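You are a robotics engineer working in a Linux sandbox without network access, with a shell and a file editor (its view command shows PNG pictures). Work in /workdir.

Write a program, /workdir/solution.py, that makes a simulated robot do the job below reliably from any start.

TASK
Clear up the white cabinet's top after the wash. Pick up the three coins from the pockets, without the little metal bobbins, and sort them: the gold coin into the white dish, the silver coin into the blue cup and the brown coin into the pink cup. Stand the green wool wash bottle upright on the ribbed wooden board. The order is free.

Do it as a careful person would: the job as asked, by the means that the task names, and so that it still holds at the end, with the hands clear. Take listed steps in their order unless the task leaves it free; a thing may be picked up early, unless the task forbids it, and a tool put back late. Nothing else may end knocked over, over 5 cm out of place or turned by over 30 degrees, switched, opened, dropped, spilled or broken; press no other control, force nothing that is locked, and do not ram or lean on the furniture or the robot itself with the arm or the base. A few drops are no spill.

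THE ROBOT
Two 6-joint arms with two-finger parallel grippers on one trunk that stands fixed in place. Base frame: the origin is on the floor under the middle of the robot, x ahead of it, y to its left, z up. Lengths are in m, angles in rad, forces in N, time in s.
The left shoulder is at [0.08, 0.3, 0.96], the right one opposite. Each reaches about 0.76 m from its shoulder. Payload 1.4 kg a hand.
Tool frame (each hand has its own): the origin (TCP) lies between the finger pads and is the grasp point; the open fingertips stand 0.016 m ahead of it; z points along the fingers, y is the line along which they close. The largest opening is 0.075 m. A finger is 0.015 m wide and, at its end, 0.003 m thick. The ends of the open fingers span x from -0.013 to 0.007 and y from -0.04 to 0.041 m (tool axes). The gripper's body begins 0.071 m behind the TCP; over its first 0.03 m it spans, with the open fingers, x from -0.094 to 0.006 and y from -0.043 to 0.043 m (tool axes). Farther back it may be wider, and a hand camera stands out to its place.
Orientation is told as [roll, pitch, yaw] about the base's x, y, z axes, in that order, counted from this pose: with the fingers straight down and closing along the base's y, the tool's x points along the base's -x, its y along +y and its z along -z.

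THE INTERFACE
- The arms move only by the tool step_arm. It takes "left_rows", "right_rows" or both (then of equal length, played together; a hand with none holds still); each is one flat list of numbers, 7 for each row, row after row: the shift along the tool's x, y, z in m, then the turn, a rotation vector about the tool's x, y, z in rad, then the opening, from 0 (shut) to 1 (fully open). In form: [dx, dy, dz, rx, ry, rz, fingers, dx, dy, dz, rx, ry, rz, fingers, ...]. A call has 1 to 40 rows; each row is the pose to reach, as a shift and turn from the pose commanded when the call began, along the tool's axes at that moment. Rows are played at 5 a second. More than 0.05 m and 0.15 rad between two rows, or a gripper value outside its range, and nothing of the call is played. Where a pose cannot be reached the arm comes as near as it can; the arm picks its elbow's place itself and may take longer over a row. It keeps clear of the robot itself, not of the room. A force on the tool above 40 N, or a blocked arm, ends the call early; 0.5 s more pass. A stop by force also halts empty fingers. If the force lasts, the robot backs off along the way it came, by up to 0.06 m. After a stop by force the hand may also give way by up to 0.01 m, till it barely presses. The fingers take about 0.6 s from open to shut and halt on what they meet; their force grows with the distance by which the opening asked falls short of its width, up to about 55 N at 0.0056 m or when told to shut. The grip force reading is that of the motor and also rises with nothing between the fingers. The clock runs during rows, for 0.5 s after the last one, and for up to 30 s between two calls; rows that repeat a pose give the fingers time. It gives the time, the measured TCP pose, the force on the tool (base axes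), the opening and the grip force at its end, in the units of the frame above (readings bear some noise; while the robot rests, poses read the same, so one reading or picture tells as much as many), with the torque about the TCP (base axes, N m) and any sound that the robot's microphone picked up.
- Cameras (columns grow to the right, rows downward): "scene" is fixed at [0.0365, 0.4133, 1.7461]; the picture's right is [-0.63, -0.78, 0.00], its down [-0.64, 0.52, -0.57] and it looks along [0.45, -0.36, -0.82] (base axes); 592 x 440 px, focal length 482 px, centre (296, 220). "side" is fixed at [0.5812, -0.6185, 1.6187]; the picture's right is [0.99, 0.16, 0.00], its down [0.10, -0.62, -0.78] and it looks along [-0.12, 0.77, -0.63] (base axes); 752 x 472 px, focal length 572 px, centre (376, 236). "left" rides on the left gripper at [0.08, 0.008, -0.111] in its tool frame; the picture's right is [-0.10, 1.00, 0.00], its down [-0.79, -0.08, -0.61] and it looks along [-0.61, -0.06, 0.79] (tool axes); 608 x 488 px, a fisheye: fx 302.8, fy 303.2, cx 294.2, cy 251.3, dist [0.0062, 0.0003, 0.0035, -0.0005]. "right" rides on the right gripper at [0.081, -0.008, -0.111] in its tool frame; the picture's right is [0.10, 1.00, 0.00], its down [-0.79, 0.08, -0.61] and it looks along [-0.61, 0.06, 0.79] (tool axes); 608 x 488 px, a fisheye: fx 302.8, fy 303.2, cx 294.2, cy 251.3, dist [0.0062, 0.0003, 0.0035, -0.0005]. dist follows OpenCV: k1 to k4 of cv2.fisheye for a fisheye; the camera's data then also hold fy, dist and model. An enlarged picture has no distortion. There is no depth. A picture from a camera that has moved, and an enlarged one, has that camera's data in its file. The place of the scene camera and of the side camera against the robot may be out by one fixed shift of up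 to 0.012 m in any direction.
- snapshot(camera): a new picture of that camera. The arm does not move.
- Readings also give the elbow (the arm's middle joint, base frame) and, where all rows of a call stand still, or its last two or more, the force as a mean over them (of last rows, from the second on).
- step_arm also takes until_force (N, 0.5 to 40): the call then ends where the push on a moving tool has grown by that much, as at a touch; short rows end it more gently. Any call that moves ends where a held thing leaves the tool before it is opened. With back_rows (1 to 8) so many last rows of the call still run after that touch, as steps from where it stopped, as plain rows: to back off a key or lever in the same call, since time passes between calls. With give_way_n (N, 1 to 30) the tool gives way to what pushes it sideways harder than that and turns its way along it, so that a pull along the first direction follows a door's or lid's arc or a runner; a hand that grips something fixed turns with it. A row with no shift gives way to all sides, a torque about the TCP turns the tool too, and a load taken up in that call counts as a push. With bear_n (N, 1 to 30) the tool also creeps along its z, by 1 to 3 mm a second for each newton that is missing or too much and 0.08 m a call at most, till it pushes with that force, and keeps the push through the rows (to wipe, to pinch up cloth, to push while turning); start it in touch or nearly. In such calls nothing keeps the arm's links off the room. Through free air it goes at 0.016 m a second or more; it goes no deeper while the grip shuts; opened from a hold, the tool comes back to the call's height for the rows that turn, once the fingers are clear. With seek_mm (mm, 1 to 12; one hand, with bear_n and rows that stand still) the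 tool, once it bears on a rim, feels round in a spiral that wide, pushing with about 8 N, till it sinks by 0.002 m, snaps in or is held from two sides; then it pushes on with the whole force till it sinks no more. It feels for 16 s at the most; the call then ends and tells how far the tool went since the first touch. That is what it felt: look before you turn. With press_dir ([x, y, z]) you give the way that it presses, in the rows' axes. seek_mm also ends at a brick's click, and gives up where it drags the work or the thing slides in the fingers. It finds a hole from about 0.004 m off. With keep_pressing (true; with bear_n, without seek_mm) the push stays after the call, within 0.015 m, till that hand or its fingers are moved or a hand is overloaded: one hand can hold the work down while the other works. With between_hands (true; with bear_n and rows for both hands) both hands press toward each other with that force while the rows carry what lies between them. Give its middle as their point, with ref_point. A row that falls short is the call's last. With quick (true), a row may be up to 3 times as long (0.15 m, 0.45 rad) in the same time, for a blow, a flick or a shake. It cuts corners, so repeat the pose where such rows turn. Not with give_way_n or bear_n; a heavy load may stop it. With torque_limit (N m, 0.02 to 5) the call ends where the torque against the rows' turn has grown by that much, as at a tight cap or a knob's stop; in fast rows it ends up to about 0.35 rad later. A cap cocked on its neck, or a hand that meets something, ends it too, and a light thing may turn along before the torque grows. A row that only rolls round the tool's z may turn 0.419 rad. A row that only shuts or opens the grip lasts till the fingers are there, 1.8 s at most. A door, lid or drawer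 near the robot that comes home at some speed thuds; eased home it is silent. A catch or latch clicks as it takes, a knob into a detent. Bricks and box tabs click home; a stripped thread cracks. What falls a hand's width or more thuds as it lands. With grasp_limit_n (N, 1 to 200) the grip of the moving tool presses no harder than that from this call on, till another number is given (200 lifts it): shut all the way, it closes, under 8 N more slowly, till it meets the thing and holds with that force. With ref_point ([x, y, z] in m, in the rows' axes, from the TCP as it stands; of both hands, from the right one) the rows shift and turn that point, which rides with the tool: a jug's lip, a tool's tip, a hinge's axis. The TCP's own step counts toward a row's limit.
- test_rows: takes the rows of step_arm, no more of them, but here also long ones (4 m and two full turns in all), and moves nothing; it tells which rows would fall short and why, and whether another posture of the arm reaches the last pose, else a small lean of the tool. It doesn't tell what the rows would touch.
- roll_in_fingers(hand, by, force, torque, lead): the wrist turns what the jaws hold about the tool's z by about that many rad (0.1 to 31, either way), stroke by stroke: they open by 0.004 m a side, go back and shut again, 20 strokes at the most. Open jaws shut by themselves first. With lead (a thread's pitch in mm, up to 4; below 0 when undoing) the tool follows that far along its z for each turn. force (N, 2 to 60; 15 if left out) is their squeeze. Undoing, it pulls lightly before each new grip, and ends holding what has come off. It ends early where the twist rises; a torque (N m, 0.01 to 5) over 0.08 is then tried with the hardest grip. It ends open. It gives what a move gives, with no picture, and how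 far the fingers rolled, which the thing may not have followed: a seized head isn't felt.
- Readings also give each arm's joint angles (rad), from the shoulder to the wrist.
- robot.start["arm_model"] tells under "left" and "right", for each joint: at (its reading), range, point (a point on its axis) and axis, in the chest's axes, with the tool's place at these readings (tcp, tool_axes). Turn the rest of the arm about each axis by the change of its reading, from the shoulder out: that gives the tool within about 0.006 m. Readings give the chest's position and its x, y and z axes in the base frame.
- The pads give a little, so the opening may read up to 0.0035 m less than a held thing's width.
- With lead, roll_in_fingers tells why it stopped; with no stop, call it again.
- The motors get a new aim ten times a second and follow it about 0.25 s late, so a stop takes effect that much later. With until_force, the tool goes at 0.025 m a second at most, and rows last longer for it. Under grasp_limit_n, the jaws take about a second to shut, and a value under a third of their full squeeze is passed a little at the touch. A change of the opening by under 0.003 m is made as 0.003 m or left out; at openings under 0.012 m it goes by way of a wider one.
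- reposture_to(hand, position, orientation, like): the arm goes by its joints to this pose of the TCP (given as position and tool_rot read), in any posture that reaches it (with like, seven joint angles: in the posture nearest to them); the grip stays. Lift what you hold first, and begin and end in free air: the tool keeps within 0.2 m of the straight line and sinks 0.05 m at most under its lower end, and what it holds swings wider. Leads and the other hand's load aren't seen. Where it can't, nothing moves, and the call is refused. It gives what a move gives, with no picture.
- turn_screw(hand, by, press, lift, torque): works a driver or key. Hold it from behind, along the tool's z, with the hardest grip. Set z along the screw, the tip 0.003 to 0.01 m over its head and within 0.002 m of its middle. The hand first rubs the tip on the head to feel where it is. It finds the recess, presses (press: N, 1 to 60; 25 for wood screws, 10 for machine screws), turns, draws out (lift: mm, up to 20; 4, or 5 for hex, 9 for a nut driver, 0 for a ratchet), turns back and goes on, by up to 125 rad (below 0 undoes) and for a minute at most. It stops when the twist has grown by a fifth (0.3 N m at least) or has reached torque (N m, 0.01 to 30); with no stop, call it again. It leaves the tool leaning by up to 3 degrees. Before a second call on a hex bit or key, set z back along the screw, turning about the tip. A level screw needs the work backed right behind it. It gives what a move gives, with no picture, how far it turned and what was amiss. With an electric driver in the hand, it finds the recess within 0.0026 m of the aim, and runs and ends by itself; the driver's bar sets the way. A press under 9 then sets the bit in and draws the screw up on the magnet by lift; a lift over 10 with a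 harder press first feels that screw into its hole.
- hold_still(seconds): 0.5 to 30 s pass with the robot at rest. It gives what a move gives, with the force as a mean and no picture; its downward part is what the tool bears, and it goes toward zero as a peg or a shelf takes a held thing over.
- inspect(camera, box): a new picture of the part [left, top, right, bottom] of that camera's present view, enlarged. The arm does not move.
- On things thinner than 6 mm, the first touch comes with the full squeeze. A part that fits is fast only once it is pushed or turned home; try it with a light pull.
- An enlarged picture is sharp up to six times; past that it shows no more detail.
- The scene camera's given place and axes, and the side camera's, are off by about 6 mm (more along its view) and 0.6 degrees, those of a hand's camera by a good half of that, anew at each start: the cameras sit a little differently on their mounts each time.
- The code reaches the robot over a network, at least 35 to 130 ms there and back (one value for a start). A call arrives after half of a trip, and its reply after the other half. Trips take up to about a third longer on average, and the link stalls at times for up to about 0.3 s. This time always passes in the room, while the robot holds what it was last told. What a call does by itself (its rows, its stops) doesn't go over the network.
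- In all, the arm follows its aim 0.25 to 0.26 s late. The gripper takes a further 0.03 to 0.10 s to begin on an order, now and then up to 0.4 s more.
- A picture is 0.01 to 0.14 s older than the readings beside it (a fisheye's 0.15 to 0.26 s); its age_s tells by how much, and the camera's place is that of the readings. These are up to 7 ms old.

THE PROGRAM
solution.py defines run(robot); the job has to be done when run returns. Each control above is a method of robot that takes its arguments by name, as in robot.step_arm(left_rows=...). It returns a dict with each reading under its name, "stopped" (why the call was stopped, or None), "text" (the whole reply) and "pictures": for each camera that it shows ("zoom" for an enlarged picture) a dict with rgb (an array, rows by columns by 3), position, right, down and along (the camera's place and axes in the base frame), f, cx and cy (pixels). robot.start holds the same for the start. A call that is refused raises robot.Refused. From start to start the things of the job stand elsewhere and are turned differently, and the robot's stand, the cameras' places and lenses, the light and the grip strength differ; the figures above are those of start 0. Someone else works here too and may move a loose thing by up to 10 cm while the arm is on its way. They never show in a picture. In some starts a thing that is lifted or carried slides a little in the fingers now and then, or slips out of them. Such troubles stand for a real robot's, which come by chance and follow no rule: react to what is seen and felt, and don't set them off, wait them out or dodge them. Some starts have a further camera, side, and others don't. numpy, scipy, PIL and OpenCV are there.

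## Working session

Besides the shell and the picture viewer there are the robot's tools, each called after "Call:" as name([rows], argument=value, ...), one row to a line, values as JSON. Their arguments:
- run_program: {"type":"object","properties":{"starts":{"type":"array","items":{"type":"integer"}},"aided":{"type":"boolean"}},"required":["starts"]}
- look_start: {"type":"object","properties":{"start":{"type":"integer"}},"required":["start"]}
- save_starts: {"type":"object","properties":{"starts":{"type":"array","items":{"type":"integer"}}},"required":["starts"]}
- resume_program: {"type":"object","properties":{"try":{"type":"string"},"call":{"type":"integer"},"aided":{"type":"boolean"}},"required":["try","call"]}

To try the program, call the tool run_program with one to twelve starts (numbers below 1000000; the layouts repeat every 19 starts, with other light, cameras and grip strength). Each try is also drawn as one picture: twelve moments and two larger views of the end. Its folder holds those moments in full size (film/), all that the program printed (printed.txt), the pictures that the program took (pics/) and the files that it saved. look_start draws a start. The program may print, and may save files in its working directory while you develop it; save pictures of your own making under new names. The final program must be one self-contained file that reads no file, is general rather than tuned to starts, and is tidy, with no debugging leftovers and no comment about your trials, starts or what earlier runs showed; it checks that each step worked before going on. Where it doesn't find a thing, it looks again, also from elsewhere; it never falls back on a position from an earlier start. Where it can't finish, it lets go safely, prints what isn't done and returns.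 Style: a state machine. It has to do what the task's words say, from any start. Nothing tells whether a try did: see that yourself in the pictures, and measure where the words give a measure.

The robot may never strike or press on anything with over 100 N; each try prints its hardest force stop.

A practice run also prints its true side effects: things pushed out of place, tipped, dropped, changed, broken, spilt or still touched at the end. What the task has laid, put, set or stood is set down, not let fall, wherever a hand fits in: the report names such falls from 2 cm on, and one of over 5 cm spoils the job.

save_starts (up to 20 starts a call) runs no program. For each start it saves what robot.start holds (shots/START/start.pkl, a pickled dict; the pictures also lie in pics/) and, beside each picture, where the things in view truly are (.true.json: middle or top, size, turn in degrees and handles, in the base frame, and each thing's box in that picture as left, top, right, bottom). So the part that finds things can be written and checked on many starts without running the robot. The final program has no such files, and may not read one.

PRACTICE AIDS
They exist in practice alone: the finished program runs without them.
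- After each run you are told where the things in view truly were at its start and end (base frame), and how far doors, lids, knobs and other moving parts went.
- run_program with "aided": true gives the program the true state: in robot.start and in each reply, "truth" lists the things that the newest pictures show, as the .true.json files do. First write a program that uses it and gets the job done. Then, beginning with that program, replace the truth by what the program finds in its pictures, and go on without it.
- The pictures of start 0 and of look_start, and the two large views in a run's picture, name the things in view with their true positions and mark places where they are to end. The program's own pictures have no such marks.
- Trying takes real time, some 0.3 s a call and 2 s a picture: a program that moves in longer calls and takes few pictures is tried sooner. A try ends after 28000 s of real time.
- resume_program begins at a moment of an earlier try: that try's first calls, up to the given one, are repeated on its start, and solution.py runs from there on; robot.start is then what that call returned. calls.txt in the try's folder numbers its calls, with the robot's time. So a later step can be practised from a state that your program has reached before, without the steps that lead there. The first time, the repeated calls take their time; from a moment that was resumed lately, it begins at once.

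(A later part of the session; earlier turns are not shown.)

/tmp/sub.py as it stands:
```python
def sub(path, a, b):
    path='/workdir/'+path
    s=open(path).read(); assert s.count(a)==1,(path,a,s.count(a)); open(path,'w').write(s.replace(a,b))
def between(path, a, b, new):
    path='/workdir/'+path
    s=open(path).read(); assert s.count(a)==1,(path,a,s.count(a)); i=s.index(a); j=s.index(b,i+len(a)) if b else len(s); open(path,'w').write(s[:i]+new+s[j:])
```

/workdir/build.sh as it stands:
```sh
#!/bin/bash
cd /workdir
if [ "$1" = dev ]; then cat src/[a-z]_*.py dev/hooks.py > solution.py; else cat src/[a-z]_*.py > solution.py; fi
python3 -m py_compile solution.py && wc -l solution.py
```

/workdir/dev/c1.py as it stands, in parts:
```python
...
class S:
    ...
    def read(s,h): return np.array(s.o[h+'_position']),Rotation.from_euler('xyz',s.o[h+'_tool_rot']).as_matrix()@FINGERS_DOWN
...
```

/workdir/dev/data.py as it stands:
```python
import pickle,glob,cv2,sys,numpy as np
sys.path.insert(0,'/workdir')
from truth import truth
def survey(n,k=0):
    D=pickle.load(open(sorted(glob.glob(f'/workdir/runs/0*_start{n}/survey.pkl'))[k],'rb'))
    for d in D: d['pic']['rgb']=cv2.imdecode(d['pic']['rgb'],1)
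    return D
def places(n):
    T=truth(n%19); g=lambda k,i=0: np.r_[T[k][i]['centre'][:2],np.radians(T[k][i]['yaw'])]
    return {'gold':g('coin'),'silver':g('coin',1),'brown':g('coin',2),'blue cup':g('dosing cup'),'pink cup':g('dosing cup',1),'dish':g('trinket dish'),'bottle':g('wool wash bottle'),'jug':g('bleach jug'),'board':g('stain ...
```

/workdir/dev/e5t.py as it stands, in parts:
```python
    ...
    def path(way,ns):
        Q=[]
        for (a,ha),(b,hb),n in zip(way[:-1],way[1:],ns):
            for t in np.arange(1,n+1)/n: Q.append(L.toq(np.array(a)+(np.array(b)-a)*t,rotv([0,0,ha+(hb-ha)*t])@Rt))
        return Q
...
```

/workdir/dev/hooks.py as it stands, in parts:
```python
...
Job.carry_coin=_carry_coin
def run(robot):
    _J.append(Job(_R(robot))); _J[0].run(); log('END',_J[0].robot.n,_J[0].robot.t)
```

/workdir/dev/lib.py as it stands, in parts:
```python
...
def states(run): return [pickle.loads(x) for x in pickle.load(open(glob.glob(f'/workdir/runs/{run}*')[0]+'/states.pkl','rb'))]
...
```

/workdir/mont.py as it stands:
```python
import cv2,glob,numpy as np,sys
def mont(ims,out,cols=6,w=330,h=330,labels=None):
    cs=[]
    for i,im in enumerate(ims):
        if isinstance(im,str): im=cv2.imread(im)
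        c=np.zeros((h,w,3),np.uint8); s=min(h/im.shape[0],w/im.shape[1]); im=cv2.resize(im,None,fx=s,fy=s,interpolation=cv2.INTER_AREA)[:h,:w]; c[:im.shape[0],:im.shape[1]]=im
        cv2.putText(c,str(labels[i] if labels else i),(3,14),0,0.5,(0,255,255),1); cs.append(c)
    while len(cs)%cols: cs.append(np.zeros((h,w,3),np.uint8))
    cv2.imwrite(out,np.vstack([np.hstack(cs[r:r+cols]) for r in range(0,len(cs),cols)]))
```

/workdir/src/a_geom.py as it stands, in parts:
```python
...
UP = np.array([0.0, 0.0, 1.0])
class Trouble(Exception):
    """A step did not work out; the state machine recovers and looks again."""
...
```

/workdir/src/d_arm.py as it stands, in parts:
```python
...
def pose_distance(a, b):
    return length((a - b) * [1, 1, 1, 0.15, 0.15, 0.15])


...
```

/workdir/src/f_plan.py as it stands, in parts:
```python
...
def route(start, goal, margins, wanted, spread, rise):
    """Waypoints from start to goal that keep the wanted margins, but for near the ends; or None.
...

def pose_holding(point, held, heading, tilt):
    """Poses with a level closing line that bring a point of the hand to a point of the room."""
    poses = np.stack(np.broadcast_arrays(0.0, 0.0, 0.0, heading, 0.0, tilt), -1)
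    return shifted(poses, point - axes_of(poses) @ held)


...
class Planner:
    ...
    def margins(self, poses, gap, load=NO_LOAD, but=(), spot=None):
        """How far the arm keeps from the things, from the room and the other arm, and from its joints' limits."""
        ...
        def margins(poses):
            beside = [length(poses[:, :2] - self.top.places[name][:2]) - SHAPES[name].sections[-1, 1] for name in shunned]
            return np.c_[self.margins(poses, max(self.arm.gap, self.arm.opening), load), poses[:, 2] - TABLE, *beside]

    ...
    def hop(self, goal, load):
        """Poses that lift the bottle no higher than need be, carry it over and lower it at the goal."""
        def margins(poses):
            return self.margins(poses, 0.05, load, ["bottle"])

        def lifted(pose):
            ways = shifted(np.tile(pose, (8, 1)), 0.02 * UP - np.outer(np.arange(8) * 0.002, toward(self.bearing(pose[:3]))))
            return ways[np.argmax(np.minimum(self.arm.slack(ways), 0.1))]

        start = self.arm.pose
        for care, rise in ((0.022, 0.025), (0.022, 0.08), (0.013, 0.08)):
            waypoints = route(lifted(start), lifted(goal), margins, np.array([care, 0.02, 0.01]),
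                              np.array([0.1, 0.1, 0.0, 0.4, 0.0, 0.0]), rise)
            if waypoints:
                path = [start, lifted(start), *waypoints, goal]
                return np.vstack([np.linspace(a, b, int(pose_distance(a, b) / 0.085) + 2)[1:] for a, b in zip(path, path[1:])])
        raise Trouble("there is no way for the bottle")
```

```bash
cd /workdir; python3 dev/sum.py 031 | sed -E 's/h\[[^]]*\] -> \[[^]]*\] [0-9]//g' | cut -c1-260; cat > dev/slips.py <<'EOF'
import sys; sys.path.insert(0,'/workdir/dev')
from lib import *
np.set_printoptions(precision=3)
for d in sorted(sum((glob.glob(f'/workdir/runs/{r}*') for r in sys.argv[1:]),[])):
    run=os.path.basename(d); S=states(run)
    for a,b,c in zip(S,S[1:],S[2:]):
        if a['state']=='carry_bottle' and b['state']=='recover':
            n=a['arm']; i=0 if n=='left' else 1; r=a['arms'][i]['reply']; q=b['arms'][i]['reply']
            tb=lambda s:[(t['centre'],t.get('tilt'),t.get('turn')) for t in s['truth'][0] if t['name']=='wool wash bottle']
            print(run,'dt %.1f'%(q['t']-r['t']),'hand',np.array(q[n+'_position'])-r[n+'_position'],q['text'].split('\n')[-1][:150],tb(a),tb(c))
EOF
python3 dev/slips.py 027 028 030 031
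```

```text
031_start76  r:gold 0.891>0.879 |  l:brown 0.941>0.875 |  l:silver 0.944>0.875 | B 0.0  tilt 1.645  gap 0.0479 hop 10 lift 113 
   [SURVEY call 130 moved {'bottle': ([0.422, 0.349], '[-5  0]')}] END 135 208.7
031_start77  r:brown 0.932>0.875 |  r:gold 0.891>0.879 |  r:silver 0.935>0.875 | B 3.9  tilt 1.884  gap 0.0476 hop 9 lift 52 END 136 221.7
031_start78  r:gold 0.892>0.879 |  l:brown 0.941>0.875 |  r:silver 0.947>0.875 | B 0.0  tilt 1.649  gap 0.0476 hop 6 lift 47 END 134 197.1
031_start79  l:gold 0.897>0.879 |  l:brown 0.942>0.875 |  l:silver 0.941>0.875 | B 0.0  tilt 1.734  gap 0.0471 hop 10 lift 109 END 133 215.5
031_start80  r:gold 0.902>0.88 |  l:brown 0.945>0.875 |  r:silver 0.953>0.875 | B 0.6  tilt 1.787  gap 0.0473 hop 7 lift 48 END 135 217.7
031_start81  r:gold 0.89>0.879 |  l:brown 0.944>0.875 |  l:silver 0.953>0.875 | B 0.0  tilt 1.648  gap 0.0470 hop 8 lift 54 END 134 200.3
031_start82  r:brown 0.941>0.875 |  r:gold 0.895>0.879 |  r:silver 0.942>0.875 | B 7.6  tilt 1.92  gap 0.0475 hop 3 lift 20 B 0.0  tilt 1.722  gap 0.0473 hop 7 lift 49 END 159 260.7
031_start83  r:brown 0.932>0.875 |  r:gold 0.89>0.879 |  r:silver 0.944>0.875 | B 6.0  tilt 1.92  gap 0.0479 hop 8 lift 56 END 134 207.4
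031_start84  r:gold 0.896>0.879 |  l:brown 0.939>0.875 |  r:silver 0.943>0.875 | B 0.0  tilt 1.651  gap 0.0478 hop 8 lift 47 END 133 205.3
031_start85  r:brown 0.954>0.875 |  r:gold 0.893>0.879 |  r:silver 0.941>0.875 | B 2.0  tilt 1.907  gap 0.0473 hop 10 lift 56 END 134 204.4
031_start86  l:brown 0.94>0.875 |  r:gold 0.913>0.879 |  r:silver 0.944>0.875 | B 0.0  tilt 1.674  gap 0.0478 hop 7 lift 50 
   [CARRY_BOTTLE call 121 STOP call 122 stopped in row 6 (left hand): the held thing left the tool; the commanded pose is now the measur] 
   [CARRY_BOTTLE call 121 !! Trouble('the left arm stopped: stopped in row 6 (left hand): the held thing left the tool; the commanded po] 
   [RECOVER call 122 moved {'bottle': ([0.728, 0.144], '[ 1 -1]')}] B 0.0  tilt 1.651  gap 0.0473 hop 7 lift 54 
   [CARRY_BOTTLE call 145 STOP call 146 stopped in row 7 (left hand): the held thing left the tool; the commanded pose is now the measur] 
   [CARRY_BOTTLE call 145 !! Trouble('the left arm stopped: stopped in row 7 (left hand): the held thing left the tool; the commanded po] 
   [RECOVER call 146 moved {'bottle': ([0.673, 0.163], '[ 1 -1]')}] B 0.0  tilt 1.649  gap 0.0473 hop 6 lift 54 END 181 278.4
031_start87  r:gold 0.894>0.879 |  l:brown 0.94>0.875 |  r:silver 0.942>0.875 | B 0.0  tilt 1.651  gap 0.0472 hop 10 lift 102 END 135 216.4
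027_start60 dt 11.1 hand [-0.076  0.032  0.185] stopped in row 6 (left hand): the held thing left the tool; the commanded pose is now the measured one [([0.771, 0.16, 0.993], 0, None)] [([0.743, 0.178, 0.993], 0, None)]
028_start68 dt 9.2 hand [-0.03  -0.003  0.154] stopped in row 5 (right hand): the held thing left the tool; the commanded pose is now the measured one [([0.712, -0.036, 0.993], 0, None)] [([0.702, -0.016, 0.993], 0, None)]
030_start60 dt 12.7 hand [-0.102  0.049  0.193] stopped in row 7 (left hand): the held thing left the tool; the commanded pose is now the measured one [([0.771, 0.16, 0.993], 0, None)] [([0.737, -0.043, 0.904], 91, None)]
031_start86 dt 11.7 hand [-0.094 -0.003  0.171] stopped in row 6 (left hand): the held thing left the tool; the commanded pose is now the measured one [([0.762, 0.178, 0.993], 0, None)] [([0.727, 0.145, 0.993], 0, None)]
031_start86 dt 11.4 hand [-0.088  0.021  0.165] stopped in row 7 (left hand): the held thing left the tool; the commanded pose is now the measured one [([0.727, 0.144, 0.993], 0, None)] [([0.672, 0.164, 0.993], 0, None)]
```

```bash
cd /workdir && for d in runs/02[5-9]* runs/03*; do [ -f $d/pics/000_side.png ] || echo -n "$(basename $d) "; done; echo; python3 dev/sum.py 027 028 | sed -E 's/h\[[^]]*\] -> \[[^]]*\] [0-9]//g' | grep "^02" | cut -c1-110; ls shots | head -50 | tr '\n' ' '; for d in shots/*; do ls $d/pics/*side*.png >/dev/null 2>&1 || echo -n "noside:$d "; done
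```

```text
027_start59  r:gold 0.891>0.879 |  l:brown 0.943>0.875 |  r:silver 0.943>0.875 | B 0.0  tilt 1.65  gap 0.0473 
027_start60  l:gold 0.896>0.879 |  l:brown 0.939>0.875 |  l:silver 0.943>0.875 | B 0.0  tilt 1.728  gap 0.0473
027_start62  r:gold 0.896>0.879 |  l:brown 0.946>0.875 |  l:silver 0.95>0.875 | B 0.0  tilt 1.651  gap 0.0476 
027_start64  r:brown 0.941>0.875 |  r:gold 0.894>0.879 |  r:silver 0.945>0.875 | B 5.2  tilt 1.92  gap 0.0471 
027_start65  r:gold 0.899>0.879 |  l:brown 0.946>0.875 |  r:silver 0.941>0.875 | B 0.0  tilt 1.651  gap 0.0472
027_start66  r:gold 0.894>0.879 |  r:brown 0.954>0.875 |  r:silver 0.941>0.875 | B 1.7  tilt 1.877  gap 0.0473
027_start67  l:brown 0.942>0.875 |  r:gold 0.91>0.879 |  r:silver 0.939>0.875 | B 0.0  tilt 1.695  gap 0.0474 
027_start70  r:gold 0.919>0.879 |  l:brown 0.941>0.875 |  r:silver 0.939>0.875 | B 4.1  tilt 1.908  gap 0.0474
028_start60  l:gold 0.896>0.879 |  l:brown 0.939>0.875 |  l:silver 0.942>0.875 | B 0.0  tilt 1.724  gap 0.0473
028_start68  r:brown 0.94>0.875 |  r:gold 0.894>0.879 |  r:silver 0.934>0.875 | B 0.0  tilt 1.649  gap 0.0473 
028_start69 
028_start71  l:brown 0.939>0.875 |  r:gold 0.896>0.879 |  r:silver 0.941>0.875 | B 0.0  tilt 1.652  gap 0.0470
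028_start72  l:brown 0.943>0.875 |  l:gold 0.895>0.879 |  l:silver 0.944>0.875 | B 0.2  tilt 1.833  gap 0.0471
028_start73  l:brown 0.941>0.875 |  r:silver 0.939>0.875 |  r:gold 0.891>0.879 | B 0.0  tilt 1.69  gap 0.0478 
028_start74  r:brown 0.94>0.875 |  r:gold 0.891>0.879 |  r:silver 0.944>0.875 | B 0.0  tilt 1.647  gap 0.0476 
028_start75  r:gold 0.895>0.879 |  l:brown 0.94>0.875 |  r:silver 0.941>0.875 | B 1.8  tilt 1.76  gap 0.0469 h
0 1 10 1007 101 11 12 13 14 15 16 17 18 19 2 20 2008 202 21 22 25 26 3 30 30009 303 32 36 4 400010 404 5 505 55 6 606 7 8 9 
```

```bash
cd /workdir && cat > /tmp/e2.py <<'EOF'
exec(open('/tmp/sub.py').read())
f='src/f_plan.py'
sub(f,'''def pose_holding(''','''def sunk(waypoints, margins, wanted, floor):
    """Poses along the waypoints, each as low above the floor as the margins let it and its neighbours be."""
    legs = [np.linspace(a, b, 3 * int(pose_distance(a, b) / 0.045) + 4)[1:] for a, b in zip(waypoints, waypoints[1:])]
    poses = np.vstack([waypoints[0], *legs])
    trials = poses - np.arange(0, 0.1, 0.005)[:, None, None] * np.r_[UP, 0, 0, 0]
    gaps = margins(trials.reshape(-1, 6)).reshape(*trials.shape[:2], -1)
    free = np.logical_and.accumulate((gaps >= np.minimum(gaps[0], wanted)).all(-1) & (trials[..., 2] >= np.minimum(floor, poses[:, 2])))
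    poses[:, 2] = np.minimum(poses[:, 2], ndimage.maximum_filter1d(np.where(free, trials[..., 2], np.inf).min(0), 7))
    return poses[::3]


def pose_holding(''')
between(f,'''        start = self.arm.pose
        for care, rise''',None,'''        start = self.arm.pose
        for care, rise in ((0.022, 0.025), (0.022, 0.08), (0.013, 0.08)):
            wanted = np.array([care, 0.02, 0.01])
            waypoints = route(lifted(start), lifted(goal), margins, wanted, np.array([0.1, 0.1, 0.0, 0.4, 0.0, 0.0]), rise)
            if waypoints:
                floor = min(start[2], goal[2]) + 0.025
                return np.vstack([sunk([lifted(start), *waypoints], margins, wanted, floor), goal])
        raise Trouble("there is no way for the bottle")
''')
sub(f,'"""Poses that lift the bottle no higher than need be, carry it over and lower it at the goal."""','"""Poses that lift the bottle, carry it over no higher than need be, and lower it at the goal."""')
EOF
python3 /tmp/e2.py; python3 dev/h1.py 025_start57 030_start60 028_start68 028_start72 031_start86 031_start85
```

```text
025_start57 left 14 lift 93 len 0.49 cpu 0.8
030_start60 left 16 lift 93 len 0.55 cpu 0.7
028_start68 right 16 lift 93 len 0.52 cpu 0.7
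028_start72 left 15 lift 91 len 0.49 cpu 0.8
031_start86 left 11 lift 49 len 0.32 cpu 0.4
031_start85 left 15 lift 49 len 0.46 cpu 0.4
```

View /tmp/h1.png

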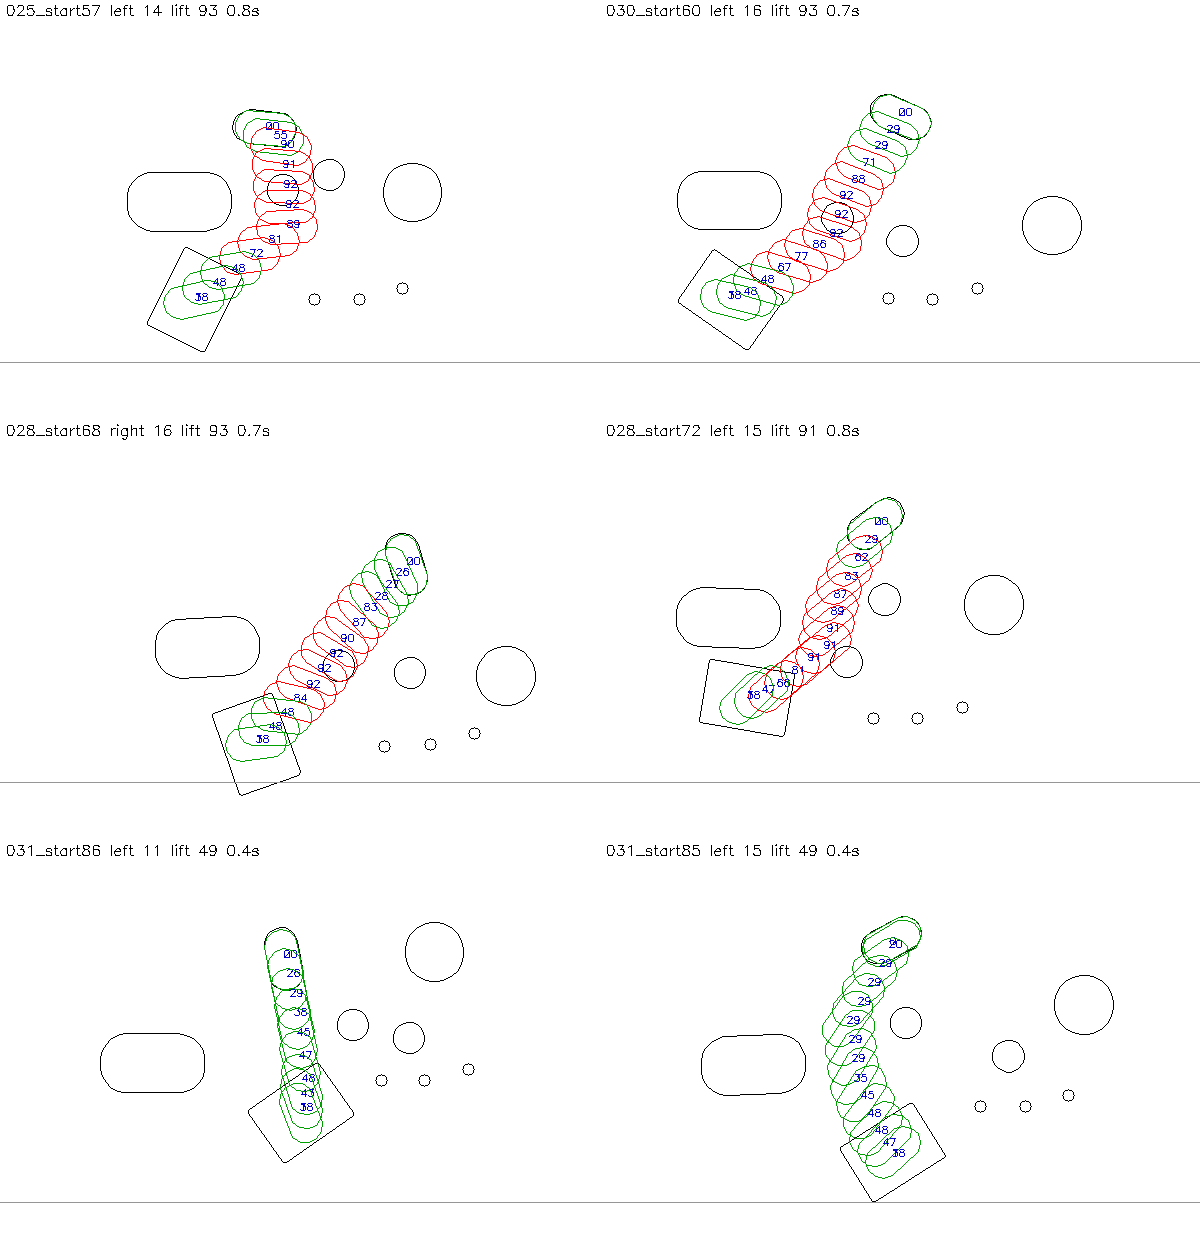

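```bash
cd /workdir && python3 - <<'EOF'
exec(open('/tmp/sub.py').read())
sub('dev/hooks.py','''def run(robot):
''','''NOSIDE=False
def run(robot):
    if NOSIDE: robot.start['pictures'].pop('side',None)
''')
EOF
./build.sh dev; echo "NOSIDE=True" >> solution.py
```

```text
1492 solution.py
```

Call:
run_program(starts=[60,86,88,89,90,91,92,93,94,95], aided=true)

```text
start 60: the program ran to its end; ended at 190 s after 117 calls; force stops 0; side effects: none; picture: runs/032_start60/film.png
truly, at the start (base frame, m): coin middle [0.46, 0.019, 0.883], turned -90.0 degrees; trinket dish middle [0.574, -0.118, 0.882], turned 112.0 degrees; coin middle [0.44, 0.099, 0.883], turned -90.0 degrees; dosing cup middle [0.544, 0.154, 0.901], turned -114.0 degrees; coin middle [0.44, 0.179, 0.883], turned -90.0 degrees; dosing cup middle [0.587, 0.273, 0.901], turned -57.0 degrees; wool wash bottle middle [0.771, 0.161, 0.993], turned -111.0 degrees; stain board middle [0.436, 0.467, 0.879], turned -35.0 degrees; bobbin middle [0.44, 0.179, 0.876], turned -90.0 degrees; steel bobbin middle [0.44, 0.099, 0.876], turned -90.0 degrees; steel bobbin middle [0.46, 0.019, 0.876], turned -90.0 degrees; bleach jug middle [0.62, 0.469, 1.053], turned -90.0 degrees; butane regulator middle [0.587, 0.395, 0.609], turned to 0.0 degrees (shut 90.0, open 0.0); vinegar bottle middle [0.541, 0.149, 0.575], turned -88.0 degrees; washer cancel button middle [0.33, 0.714, 0.75], slid to -0.0 (shut 0.0, open 0.004)
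truly, at the end (base frame, m): coin middle [0.571, -0.119, 0.879], turned -66.0 degrees; trinket dish middle [0.574, -0.118, 0.882], turned 112.0 degrees; coin middle [0.543, 0.155, 0.875], turned -87.0 degrees; dosing cup middle [0.544, 0.154, 0.901], turned -114.0 degrees; coin middle [0.583, 0.271, 0.875], turned -54.0 degrees; dosing cup middle [0.587, 0.273, 0.901], turned -58.0 degrees; wool wash bottle middle [0.431, 0.467, 1.011], turned -102.0 degrees; stain board middle [0.436, 0.467, 0.879], turned -35.0 degrees; wool wash bottle cap middle [0.43, 0.462, 1.146], turned -102.0 degrees; bobbin middle [0.44, 0.179, 0.876], turned -90.0 degrees; steel bobbin middle [0.44, 0.099, 0.876], turned -90.0 degrees; steel bobbin middle [0.46, 0.019, 0.876], turned -90.0 degrees; bleach jug cap middle [0.62, 0.47, 1.227], turned -90.0 degrees; bleach jug middle [0.62, 0.469, 1.053], turned -90.0 degrees
truly, parts that move: butane regulator turns from 90 (shut) to 0 (open) degrees: 0 at the start, 0 to 0 on the way, 0 at the end; washer cancel button slides from 0 (shut) to 4 (open) mm: -0 at the start, -0 to -0 on the way, -0 at the end; washer wall switch turns from -7 (shut) to 7 (open) degrees: 7 at the start, 7 to 7 on the way, 7 at the end

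start 86: the program ran to its end; ended at 181 s after 117 calls; force stops 0; side effects: none; picture: runs/032_start86/film.png
truly, at the start (base frame, m): coin middle [0.561, -0.15, 0.883], turned -90.0 degrees; trinket dish middle [0.776, -0.088, 0.882], turned 117.0 degrees; coin middle [0.541, -0.07, 0.883], turned -90.0 degrees; dosing cup middle [0.618, -0.042, 0.901], turned 9.0 degrees; coin middle [0.541, 0.01, 0.883], turned -90.0 degrees; dosing cup middle [0.641, 0.06, 0.901], turned -90.0 degrees; wool wash bottle middle [0.762, 0.178, 0.993], turned 6.0 degrees; stain board middle [0.481, 0.154, 0.879], turned 35.0 degrees; steel bobbin middle [0.561, -0.15, 0.876], turned -90.0 degrees; steel bobbin middle [0.541, -0.07, 0.876], turned -90.0 degrees; bobbin middle [0.541, 0.01, 0.876], turned -90.0 degrees; bleach jug middle [0.57, 0.419, 1.053], turned -90.0 degrees; vinegar bottle middle [0.406, 0.099, 0.575], turned -88.0 degrees; vinegar bottle middle [0.491, 0.099, 0.575], turned -88.0 degrees; floor cleaner bottle middle [0.402, -0.003, 0.58], turned -93.0 degrees; washer cancel button middle [0.28, 0.664, 0.75], slid to -0.0 (shut 0.0, open 0.004)
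truly, at the end (base frame, m): coin middle [0.769, -0.092, 0.879], turned -22.0 degrees; trinket dish middle [0.775, -0.088, 0.882], turned 117.0 degrees; coin middle [0.615, -0.048, 0.875], turned -64.0 degrees; dosing cup middle [0.618, -0.042, 0.901], turned 9.0 degrees; coin middle [0.639, 0.06, 0.875], turned -72.0 degrees; dosing cup middle [0.641, 0.06, 0.901], turned -90.0 degrees; wool wash bottle middle [0.471, 0.153, 1.011], turned 22.0 degrees; stain board middle [0.481, 0.154, 0.879], turned 35.0 degrees; wool wash bottle cap middle [0.475, 0.155, 1.146], turned 22.0 degrees; bleach jug cap middle [0.57, 0.42, 1.227], turned -90.0 degrees; bleach jug middle [0.57, 0.419, 1.053], turned -90.0 degrees; steel bobbin middle [0.561, -0.15, 0.876], turned -90.0 degrees; steel bobbin middle [0.54, -0.068, 0.876], turned -89.0 degrees; bobbin middle [0.541, 0.01, 0.876], turned -90.0 degrees
truly, parts that move: washer cancel button slides from 0 (shut) to 4 (open) mm: -0 at the start, -0 to -0 on the way, -0 at the end; hot tap turns from 0 (shut) to 120 (open) degrees: 0 at the start, 0 to 0 on the way, 0 at the end; washer wall switch turns from -7 (shut) to 7 (open) degrees: 7 at the start, 7 to 7 on the way, 7 at the end

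start 88: the program ran to its end; ended at 242 s after 148 calls; force stops 0; side effects: none; picture: runs/032_start88/film.png
truly, at the start (base frame, m): coin middle [0.532, -0.15, 0.883], turned -90.0 degrees; trinket dish middle [0.761, -0.171, 0.882], turned -135.0 degrees; coin middle [0.512, -0.07, 0.883], turned -90.0 degrees; dosing cup middle [0.592, -0.142, 0.901], turned -85.0 degrees; coin middle [0.512, 0.01, 0.883], turned -90.0 degrees; dosing cup middle [0.576, 0.048, 0.901], turned 81.0 degrees; wool wash bottle middle [0.718, 0.151, 0.993], turned -19.0 degrees; stain board middle [0.476, 0.204, 0.879], turned -93.0 degrees; steel bobbin middle [0.532, -0.15, 0.876], turned -90.0 degrees; steel bobbin middle [0.512, -0.07, 0.876], turned -90.0 degrees; bobbin middle [0.512, 0.01, 0.876], turned -90.0 degrees; bleach jug middle [0.62, 0.419, 1.053], turned -90.0 degrees; washer cancel button middle [0.33, 0.664, 0.75], slid to -0.0 (shut 0.0, open 0.004); butane regulator middle [0.587, 0.345, 0.609], turned to 0.0 degrees (shut 90.0, open 0.0); washer start button middle [0.33, 0.712, 0.75], slid to -0.0 (shut 0.0, open 0.004)
truly, at the end (base frame, m): coin middle [0.78, -0.16, 0.879], turned 105.0 degrees; trinket dish middle [0.761, -0.171, 0.882], turned -135.0 degrees; coin middle [0.592, -0.134, 0.875], turned -144.0 degrees; dosing cup middle [0.592, -0.142, 0.901], turned -85.0 degrees; coin middle [0.571, 0.047, 0.875], turned -98.0 degrees; dosing cup middle [0.576, 0.048, 0.901], turned 81.0 degrees; wool wash bottle middle [0.465, 0.212, 1.011], turned 2.0 degrees; stain board middle [0.476, 0.204, 0.879], turned -93.0 degrees; wool wash bottle cap middle [0.47, 0.212, 1.146], turned 2.0 degrees; steel bobbin middle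 [0.532, -0.146, 0.876], turned -90.0 degrees; steel bobbin middle [0.512, -0.07, 0.876], turned -90.0 degrees; bleach jug cap middle [0.62, 0.42, 1.227], turned -90.0 degrees; bleach jug middle [0.62, 0.419, 1.053], turned -90.0 degrees; bobbin middle [0.512, 0.01, 0.876], turned -90.0 degrees
truly, parts that move: washer cancel button slides from 0 (shut) to 4 (open) mm: -0 at the start, -0 to -0 on the way, -0 at the end; butane regulator turns from 90 (shut) to 0 (open) degrees: 0 at the start, 0 to 0 on the way, 0 at the end; washer start button slides from 0 (shut) to 4 (open) mm: -0 at the start, -0 to -0 on the way, -0 at the end; hot tap turns from 0 (shut) to 120 (open) degrees: 0 at the start, 0 to 0 on the way, 0 at the end; washer programme dial turns from 0 (shut) to 300 (open) degrees: 0 at the start, 0 to 0 on the way, 0 at the end; washer wall switch turns from -7 (shut) to 7 (open) degrees: 7 at the start, 7 to 7 on the way, 7 at the end

start 89: the program ran to its end; ended at 184 s after 118 calls; force stops 0; side effects: none; picture: runs/032_start89/film.png
truly, at the start (base frame, m): coin middle [0.545, -0.1, 0.883], turned -90.0 degrees; trinket dish middle [0.758, -0.084, 0.882], turned -2.0 degrees; coin middle [0.525, -0.02, 0.883], turned -90.0 degrees; dosing cup middle [0.648, -0.123, 0.901], turned 83.0 degrees; coin middle [0.525, 0.06, 0.883], turned -90.0 degrees; dosing cup middle [0.609, 0.106, 0.901], turned 171.0 degrees; wool wash bottle middle [0.797, 0.06, 0.993], turned -171.0 degrees; stain board middle [0.616, 0.25, 0.879], turned 161.0 degrees; steel bobbin middle [0.545, -0.1, 0.876], turned -90.0 degrees; bobbin middle [0.525, 0.06, 0.876], turned -90.0 degrees; steel bobbin middle [0.525, -0.02, 0.876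], turned -90.0 degrees; bleach jug middle [0.67, 0.469, 1.053], turned -90.0 degrees; vinegar bottle middle [0.506, 0.149, 0.575], turned -88.0 degrees; vinegar bottle middle [0.591, 0.149, 0.575], turned -88.0 degrees; floor cleaner bottle middle [0.502, 0.047, 0.58], turned -93.0 degrees; washer cancel button middle [0.38, 0.714, 0.75], slid to -0.0 (shut 0.0, open 0.004)
truly, at the end (base frame, m): coin middle [0.742, -0.084, 0.879], turned -146.0 degrees; trinket dish middle [0.758, -0.084, 0.882], turned -2.0 degrees; coin middle [0.642, -0.124, 0.875], turned -135.0 degrees; dosing cup middle [0.647, -0.123, 0.901], turned 84.0 degrees; coin middle [0.606, 0.113, 0.875], turned -87.0 degrees; dosing cup middle [0.609, 0.108, 0.901], turned 171.0 degrees; wool wash bottle middle [0.621, 0.25, 1.011], turned -159.0 degrees; stain board middle [0.616, 0.25, 0.879], turned 161.0 degrees; wool wash bottle cap middle [0.616, 0.249, 1.146], turned -159.0 degrees; bobbin middle [0.525, 0.06, 0.876], turned -90.0 degrees; steel bobbin middle [0.545, -0.1, 0.876], turned -90.0 degrees; steel bobbin middle [0.525, -0.02, 0.876], turned -90.0 degrees
truly, parts that move: washer cancel button slides from 0 (shut) to 4 (open) mm: -0 at the start, -0 to -0 on the way, -0 at the end; hot tap turns from 0 (shut) to 120 (open) degrees: 0 at the start, 0 to 0 on the way, 0 at the end; washer wall switch turns from -7 (shut) to 7 (open) degrees: 7 at the start, 7 to 7 on the way, 7 at the end

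start 90: the program ran to its end; ended at 184 s after 116 calls; force stops 0; side effects: none; picture: runs/032_start90/film.png
truly, at the start (base frame, m): coin middle [0.41, -0.13, 0.883], turned -90.0 degrees; trinket dish middle [0.675, -0.075, 0.882], turned 23.0 degrees; coin middle [0.39, -0.05, 0.883], turned -90.0 degrees; dosing cup middle [0.481, -0.058, 0.901], turned 12.0 degrees; coin middle [0.39, 0.03, 0.883], turned -90.0 degrees; dosing cup middle [0.473, 0.027, 0.901], turned -5.0 degrees; wool wash bottle middle [0.636, 0.106, 0.993], turned -36.0 degrees; stain board middle [0.423, 0.246, 0.879], turned 7.0 degrees; steel bobbin middle [0.41, -0.13, 0.876], turned -90.0 degrees; steel bobbin middle [0.39, -0.05, 0.876], turned -90.0 degrees; bobbin middle [0.39, 0.03, 0.876], turned -90.0 degrees; bleach jug middle [0.57, 0.319, 1.053], turned -90.0 degrees; washer cancel button middle [0.28, 0.564, 0.75], slid to -0.0 (shut 0.0, open 0.004); washer start button middle [0.28, 0.611, 0.75], slid to -0.0 (shut 0.0, open 0.004); floor cleaner bottle middle [0.402, -0.103, 0.58], turned -93.0 degrees; limescale remover bottle middle [0.483, -0.197, 0.555], turned -91.0 degrees
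truly, at the end (base frame, m): coin middle [0.658, -0.079, 0.879], turned -99.0 degrees; trinket dish middle [0.675, -0.075, 0.882], turned 23.0 degrees; coin middle [0.479, -0.067, 0.875], turned -24.0 degrees; dosing cup middle [0.481, -0.058, 0.901], turned 12.0 degrees; coin middle [0.464, 0.028, 0.886], turned -85.0 degrees; dosing cup middle [0.473, 0.027, 0.901], turned -5.0 degrees; wool wash bottle middle [0.418, 0.25, 1.011], turned -28.0 degrees; stain board middle [0.423, 0.246, 0.879], turned 7.0 degrees; wool wash bottle cap middle [0.422, 0.247, 1.146], turned -28.0 degrees; steel bobbin middle [0.41, -0.13, 0.876], turned -91.0 degrees; bleach jug cap middle [0.57, 0.32, 1.227], turned -90.0 degrees; bleach jug middle [0.57, 0.319, 1.053], turned -90.0 degrees; steel bobbin middle [0.389, -0.053, 0.876], turned -87.0 degrees; bobbin middle [0.389, 0.032, 0.876], turned -92.0 degrees
truly, parts that move: washer cancel button slides from 0 (shut) to 4 (open) mm: -0 at the start, -0 to -0 on the way, -0 at the end; washer start button slides from 0 (shut) to 4 (open) mm: -0 at the start, -0 to -0 on the way, -0 at the end; washer wall switch turns from -7 (shut) to 7 (open) degrees: 7 at the start, 7 to 7 on the way, 7 at the end

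start 91: the program ran to its end; ended at 191 s after 117 calls; force stops 0; side effects: none; picture: runs/032_start91/film.png
truly, at the start (base frame, m): coin middle [0.46, 0.047, 0.883], turned -90.0 degrees; trinket dish middle [0.646, -0.011, 0.882], turned -110.0 degrees; coin middle [0.44, 0.127, 0.883], turned -90.0 degrees; dosing cup middle [0.655, 0.188, 0.901], turned 5.0 degrees; coin middle [0.44, 0.207, 0.883], turned -90.0 degrees; dosing cup middle [0.54, 0.257, 0.901], turned -90.0 degrees; wool wash bottle middle [0.786, 0.202, 0.993], turned -57.0 degrees; stain board middle [0.474, 0.439, 0.879], turned -10.0 degrees; bobbin middle [0.44, 0.207, 0.876], turned -90.0 degrees; steel bobbin middle [0.44, 0.127, 0.876], turned -90.0 degrees; steel bobbin middle [0.46, 0.047, 0.876], turned -90.0 degrees; bleach jug middle [0.62, 0.469, 1.053], turned -90.0 degrees; butane regulator middle [0.587, 0.395, 0.609], turned to 0.0 degrees (shut 90.0, open 0.0); vinegar bottle middle [0.541, 0.149, 0.575], turned -88.0 degrees; floor cleaner bottle middle [0.452, 0.047, 0.58], turned -93.0 degrees; washer cancel button middle [0.33, 0.714, 0.75], slid to -0.0 (shut 0.0, open 0.004)
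truly, at the end (base frame, m): coin middle [0.65, -0.011, 0.879], turned -116.0 degrees; trinket dish middle [0.646, -0.011, 0.882], turned -110.0 degrees; coin middle [0.661, 0.191, 0.875], turned -45.0 degrees; dosing cup middle [0.655, 0.188, 0.901], turned 5.0 degrees; coin middle [0.543, 0.26, 0.875], turned -71.0 degrees; dosing cup middle [0.54, 0.257, 0.901], turned -90.0 degrees; wool wash bottle middle [0.471, 0.439, 1.011], turned -60.0 degrees; stain board middle [0.474, 0.439, 0.879], turned -10.0 degrees; wool wash bottle cap middle [0.473, 0.435, 1.146], turned -60.0 degrees; bobbin middle [0.44, 0.207, 0.876], turned -90.0 degrees; steel bobbin middle [0.44, 0.127, 0.876], turned -90.0 degrees; steel bobbin middle [0.46, 0.047, 0.876], turned -90.0 degrees; bleach jug cap middle [0.62, 0.47, 1.227], turned -90.0 degrees; bleach jug middle [0.62, 0.469, 1.053], turned -90.0 degrees
truly, parts that move: butane regulator turns from 90 (shut) to 0 (open) degrees: 0 at the start, 0 to 0 on the way, 0 at the end; washer cancel button slides from 0 (shut) to 4 (open) mm: -0 at the start, -0 to -0 on the way, -0 at the end; washer wall switch turns from -7 (shut) to 7 (open) degrees: 7 at the start, 7 to 7 on the way, 7 at the end

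start 92: the program ran to its end; ended at 185 s after 118 calls; force stops 0; side effects: none; picture: runs/032_start92/film.png
truly, at the start (base frame, m): coin middle [0.41, -0.083, 0.883], turned -90.0 degrees; trinket dish middle [0.621, -0.133, 0.882], turned -58.0 degrees; coin middle [0.39, -0.003, 0.883], turned -90.0 degrees; dosing cup middle [0.463, 0.023, 0.901], turned 103.0 degrees; coin middle [0.39, 0.077, 0.883], turned -90.0 degrees; dosing cup middle [0.49, 0.127, 0.901], turned -90.0 degrees; wool wash bottle middle [0.745, 0.171, 0.993], turned -179.0 degrees; stain board middle [0.427, 0.273, 0.879], turned -4.0 degrees; bobbin middle [0.39, 0.077, 0.876], turned -90.0 degrees; steel bobbin middle [0.41, -0.083, 0.876], turned -90.0 degrees; steel bobbin middle [0.39, -0.003, 0.876], turned -90.0 degrees; bleach jug middle [0.57, 0.319, 1.053], turned -90.0 degrees; washer cancel button middle [0.28, 0.564, 0.75], slid to -0.0 (shut 0.0, open 0.004); limescale remover bottle middle [0.398, -0.196, 0.555], turned -94.0 degrees; floor cleaner bottle middle [0.402, -0.103, 0.58], turned -93.0 degrees; washer start button middle [0.28, 0.611, 0.75], slid to -0.0 (shut 0.0, open 0.004)
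truly, at the end (base frame, m): coin middle [0.609, -0.139, 0.879], turned -80.0 degrees; trinket dish middle [0.621, -0.133, 0.882], turned -58.0 degrees; coin middle [0.461, 0.022, 0.875], turned -5.0 degrees; dosing cup middle [0.463, 0.023, 0.901], turned 103.0 degrees; coin middle [0.482, 0.126, 0.875], turned -110.0 degrees; dosing cup middle [0.489, 0.127, 0.901], turned -90.0 degrees; wool wash bottle middle [0.417, 0.265, 1.011], turned 137.0 degrees; stain board middle [0.427, 0.273, 0.879], turned -4.0 degrees; wool wash bottle cap middle [0.414, 0.268, 1.146], turned 137.0 degrees; bleach jug cap middle [0.57, 0.32, 1.227], turned -90.0 degrees; bleach jug middle [0.57, 0.319, 1.053], turned -90.0 degrees; bobbin middle [0.39, 0.077, 0.876], turned -90.0 degrees; steel bobbin middle [0.41, -0.082, 0.876], turned -90.0 degrees; steel bobbin middle [0.39, -0.003, 0.876], turned -90.0 degrees
truly, parts that move: washer cancel button slides from 0 (shut) to 4 (open) mm: -0 at the start, -0 to -0 on the way, -0 at the end; washer start button slides from 0 (shut) to 4 (open) mm: -0 at the start, -0 to -0 on the way, -0 at the end; washer wall switch turns from -7 (shut) to 7 (open) degrees: 7 at the start, 7 to 7 on the way, 7 at the end

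start 93: the program ran to its end; ended at 182 s after 116 calls; force stops 0; side effects: none; picture: runs/032_start93/film.png
truly, at the start (base frame, m): coin middle [0.416, -0.2, 0.883], turned -90.0 degrees; trinket dish middle [0.672, -0.218, 0.882], turned -37.0 degrees; coin middle [0.396, -0.12, 0.883], turned -90.0 degrees; dosing cup middle [0.633, 0.006, 0.901], turned -11.0 degrees; coin middle [0.396, -0.04, 0.883], turned -90.0 degrees; dosing cup middle [0.489, 0.058, 0.901], turned 26.0 degrees; wool wash bottle middle [0.647, 0.105, 0.993], turned 3.0 degrees; stain board middle [0.462, 0.27, 0.879], turned 164.0 degrees; steel bobbin middle [0.416, -0.2, 0.876], turned -90.0 degrees; steel bobbin middle [0.396, -0.12, 0.876], turned -90.0 degrees; bobbin middle [0.396, -0.04, 0.876], turned -90.0 degrees; washer cancel button middle [0.33, 0.614, 0.75], slid to -0.0 (shut 0.0, open 0.004); bleach jug middle [0.62, 0.369, 1.053], turned -90.0 degrees; washer start button middle [0.33, 0.662, 0.75], slid to -0.0 (shut 0.0, open 0.004); butane regulator middle [0.587, 0.295, 0.609], turned to 0.0 degrees (shut 90.0, open 0.0); floor cleaner bottle middle [0.452, -0.053, 0.58], turned -93.0 degrees
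truly, at the end (base frame, m): coin middle [0.667, -0.217, 0.879], turned -84.0 degrees; trinket dish middle [0.672, -0.218, 0.882], turned -37.0 degrees; coin middle [0.634, 0.007, 0.875], turned -100.0 degrees; dosing cup middle [0.633, 0.006, 0.901], turned -11.0 degrees; coin middle [0.486, 0.05, 0.875], turned -68.0 degrees; dosing cup middle [0.489, 0.058, 0.901], turned 26.0 degrees; wool wash bottle middle [0.468, 0.267, 1.011], turned 6.0 degrees; stain board middle [0.462, 0.27, 0.879], turned 164.0 degrees; wool wash bottle cap middle [0.473, 0.268, 1.146], turned 6.0 degrees; steel bobbin middle [0.416, -0.2, 0.876], turned -90.0 degrees; steel bobbin middle [0.396, -0.12, 0.876], turned -90.0 degrees; bobbin middle [0.396, -0.04, 0.876], turned -90.0 degrees; bleach jug cap middle [0.62, 0.37, 1.227], turned -90.0 degrees; bleach jug middle [0.62, 0.369, 1.053], turned -90.0 degrees
truly, parts that move: washer cancel button slides from 0 (shut) to 4 (open) mm: -0 at the start, -0 to -0 on the way, -0 at the end; washer start button slides from 0 (shut) to 4 (open) mm: -0 at the start, -0 to -0 on the way, -0 at the end; butane regulator turns from 90 (shut) to 0 (open) degrees: 0 at the start, 0 to 0 on the way, 0 at the end; hot tap turns from 0 (shut) to 120 (open) degrees: 0 at the start, 0 to 0 on the way, 0 at the end; washer wall switch turns from -7 (shut) to 7 (open) degrees: 7 at the start, 7 to 7 on the way, 7 at the end

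start 94: the program ran to its end; ended at 182 s after 118 calls; force stops 0; side effects: none; picture: runs/032_start94/film.png
truly, at the start (base frame, m): coin middle [0.46, -0.089, 0.883], turned -90.0 degrees; trinket dish middle [0.562, -0.146, 0.882], turned -115.0 degrees; coin middle [0.44, -0.009, 0.883], turned -90.0 degrees; dosing cup middle [0.643, 0.04, 0.901], turned -46.0 degrees; coin middle [0.44, 0.071, 0.883], turned -90.0 degrees; dosing cup middle [0.54, 0.121, 0.901], turned -90.0 degrees; wool wash bottle middle [0.736, 0.252, 0.993], turned 95.0 degrees; stain board middle [0.446, 0.292, 0.879], turned -26.0 degrees; steel bobbin middle [0.46, -0.089, 0.876], turned -90.0 degrees; bobbin middle [0.44, 0.071, 0.876], turned -90.0 degrees; steel bobbin middle [0.44, -0.009, 0.876], turned -90.0 degrees; washer cancel button middle [0.33, 0.614, 0.75], slid to -0.0 (shut 0.0, open 0.004); bleach jug middle [0.62, 0.369, 1.053], turned -90.0 degrees; washer start button middle [0.33, 0.662, 0.75], slid to -0.0 (shut 0.0, open 0.004); butane regulator middle [0.587, 0.295, 0.609], turned to 0.0 degrees (shut 90.0, open 0.0); limescale remover bottle middle [0.533, -0.147, 0.555], turned -91.0 degrees
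truly, at the end (base frame, m): coin middle [0.559, -0.143, 0.879], turned -94.0 degrees; trinket dish middle [0.562, -0.146, 0.882], turned -115.0 degrees; coin middle [0.642, 0.044, 0.875], turned -47.0 degrees; dosing cup middle [0.643, 0.04, 0.901], turned -46.0 degrees; coin middle [0.54, 0.125, 0.875], turned -89.0 degrees; dosing cup middle [0.54, 0.121, 0.901], turned -90.0 degrees; wool wash bottle middle [0.433, 0.291, 1.011], turned 78.0 degrees; stain board middle [0.446, 0.292, 0.879], turned -26.0 degrees; wool wash bottle cap middle [0.434, 0.295, 1.146], turned 78.0 degrees; bobbin middle [0.44, 0.071, 0.876], turned -90.0 degrees; steel bobbin middle [0.46, -0.089, 0.876], turned -90.0 degrees; bleach jug cap middle [0.62, 0.37, 1.227], turned -90.0 degrees; steel bobbin middle [0.44, -0.009, 0.876], turned -90.0 degrees; bleach jug middle [0.62, 0.369, 1.053], turned -90.0 degrees
truly, parts that move: washer cancel button slides from 0 (shut) to 4 (open) mm: -0 at the start, -0 to -0 on the way, -0 at the end; washer start button slides from 0 (shut) to 4 (open) mm: -0 at the start, -0 to -0 on the way, -0 at the end; butane regulator turns from 90 (shut) to 0 (open) degrees: 0 at the start, 0 to 0 on the way, 0 at the end; washer wall switch turns from -7 (shut) to 7 (open) degrees: 7 at the start, 7 to 7 on the way, 7 at the end

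start 95: the program ran to its end; ended at 191 s after 119 calls; force stops 0; side effects: none; picture: runs/032_start95/film.png
truly, at the start (base frame, m): coin middle [0.46, -0.035, 0.883], turned -90.0 degrees; trinket dish middle [0.633, -0.052, 0.882], turned -148.0 degrees; coin middle [0.44, 0.045, 0.883], turned -90.0 degrees; dosing cup middle [0.668, 0.099, 0.901], turned -83.0 degrees; coin middle [0.44, 0.125, 0.883], turned -90.0 degrees; dosing cup middle [0.64, 0.184, 0.901], turned -104.0 degrees; wool wash bottle middle [0.743, 0.211, 0.993], turned 85.0 degrees; stain board middle [0.44, 0.345, 0.879], turned -117.0 degrees; bobbin middle [0.44, 0.125, 0.876], turned -90.0 degrees; steel bobbin middle [0.44, 0.045, 0.876], turned -90.0 degrees; steel bobbin middle [0.46, -0.035, 0.876], turned -90.0 degrees; washer cancel button middle [0.33, 0.614, 0.75], slid to -0.0 (shut 0.0, open 0.004); bleach jug middle [0.62, 0.369, 1.053], turned -90.0 degrees; washer start button middle [0.33, 0.662, 0.75], slid to -0.0 (shut 0.0, open 0.004); butane regulator middle [0.587, 0.295, 0.609], turned to 0.0 degrees (shut 90.0, open 0.0); limescale remover bottle middle [0.533, -0.147, 0.555], turned -91.0 degrees
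truly, at the end (base frame, m): coin middle [0.627, -0.055, 0.879], turned -89.0 degrees; trinket dish middle [0.633, -0.052, 0.882], turned -148.0 degrees; coin middle [0.664, 0.101, 0.875], turned -135.0 degrees; dosing cup middle [0.668, 0.099, 0.901], turned -83.0 degrees; coin middle [0.641, 0.181, 0.875], turned -49.0 degrees; dosing cup middle [0.64, 0.184, 0.901], turned -104.0 degrees; wool wash bottle middle [0.432, 0.351, 1.011], turned 104.0 degrees; stain board middle [0.44, 0.345, 0.879], turned -117.0 degrees; wool wash bottle cap middle [0.431, 0.356, 1.146], turned 104.0 degrees; bobbin middle [0.44, 0.125, 0.876], turned -90.0 degrees; steel bobbin middle [0.44, 0.045, 0.876], turned -90.0 degrees; bleach jug cap middle [0.62, 0.37, 1.227], turned -90.0 degrees; steel bobbin middle [0.46, -0.036, 0.876], turned -89.0 degrees; bleach jug middle [0.62, 0.369, 1.053], turned -90.0 degrees
truly, parts that move: washer cancel button slides from 0 (shut) to 4 (open) mm: -0 at the start, -0 to -0 on the way, -0 at the end; washer start button slides from 0 (shut) to 4 (open) mm: -0 at the start, -0 to -0 on the way, -0 at the end; butane regulator turns from 90 (shut) to 0 (open) degrees: 0 at the start, 0 to 0 on the way, 0 at the end; washer wall switch turns from -7 (shut) to 7 (open) degrees: 7 at the start, 7 to 7 on the way, 7 at the end
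```

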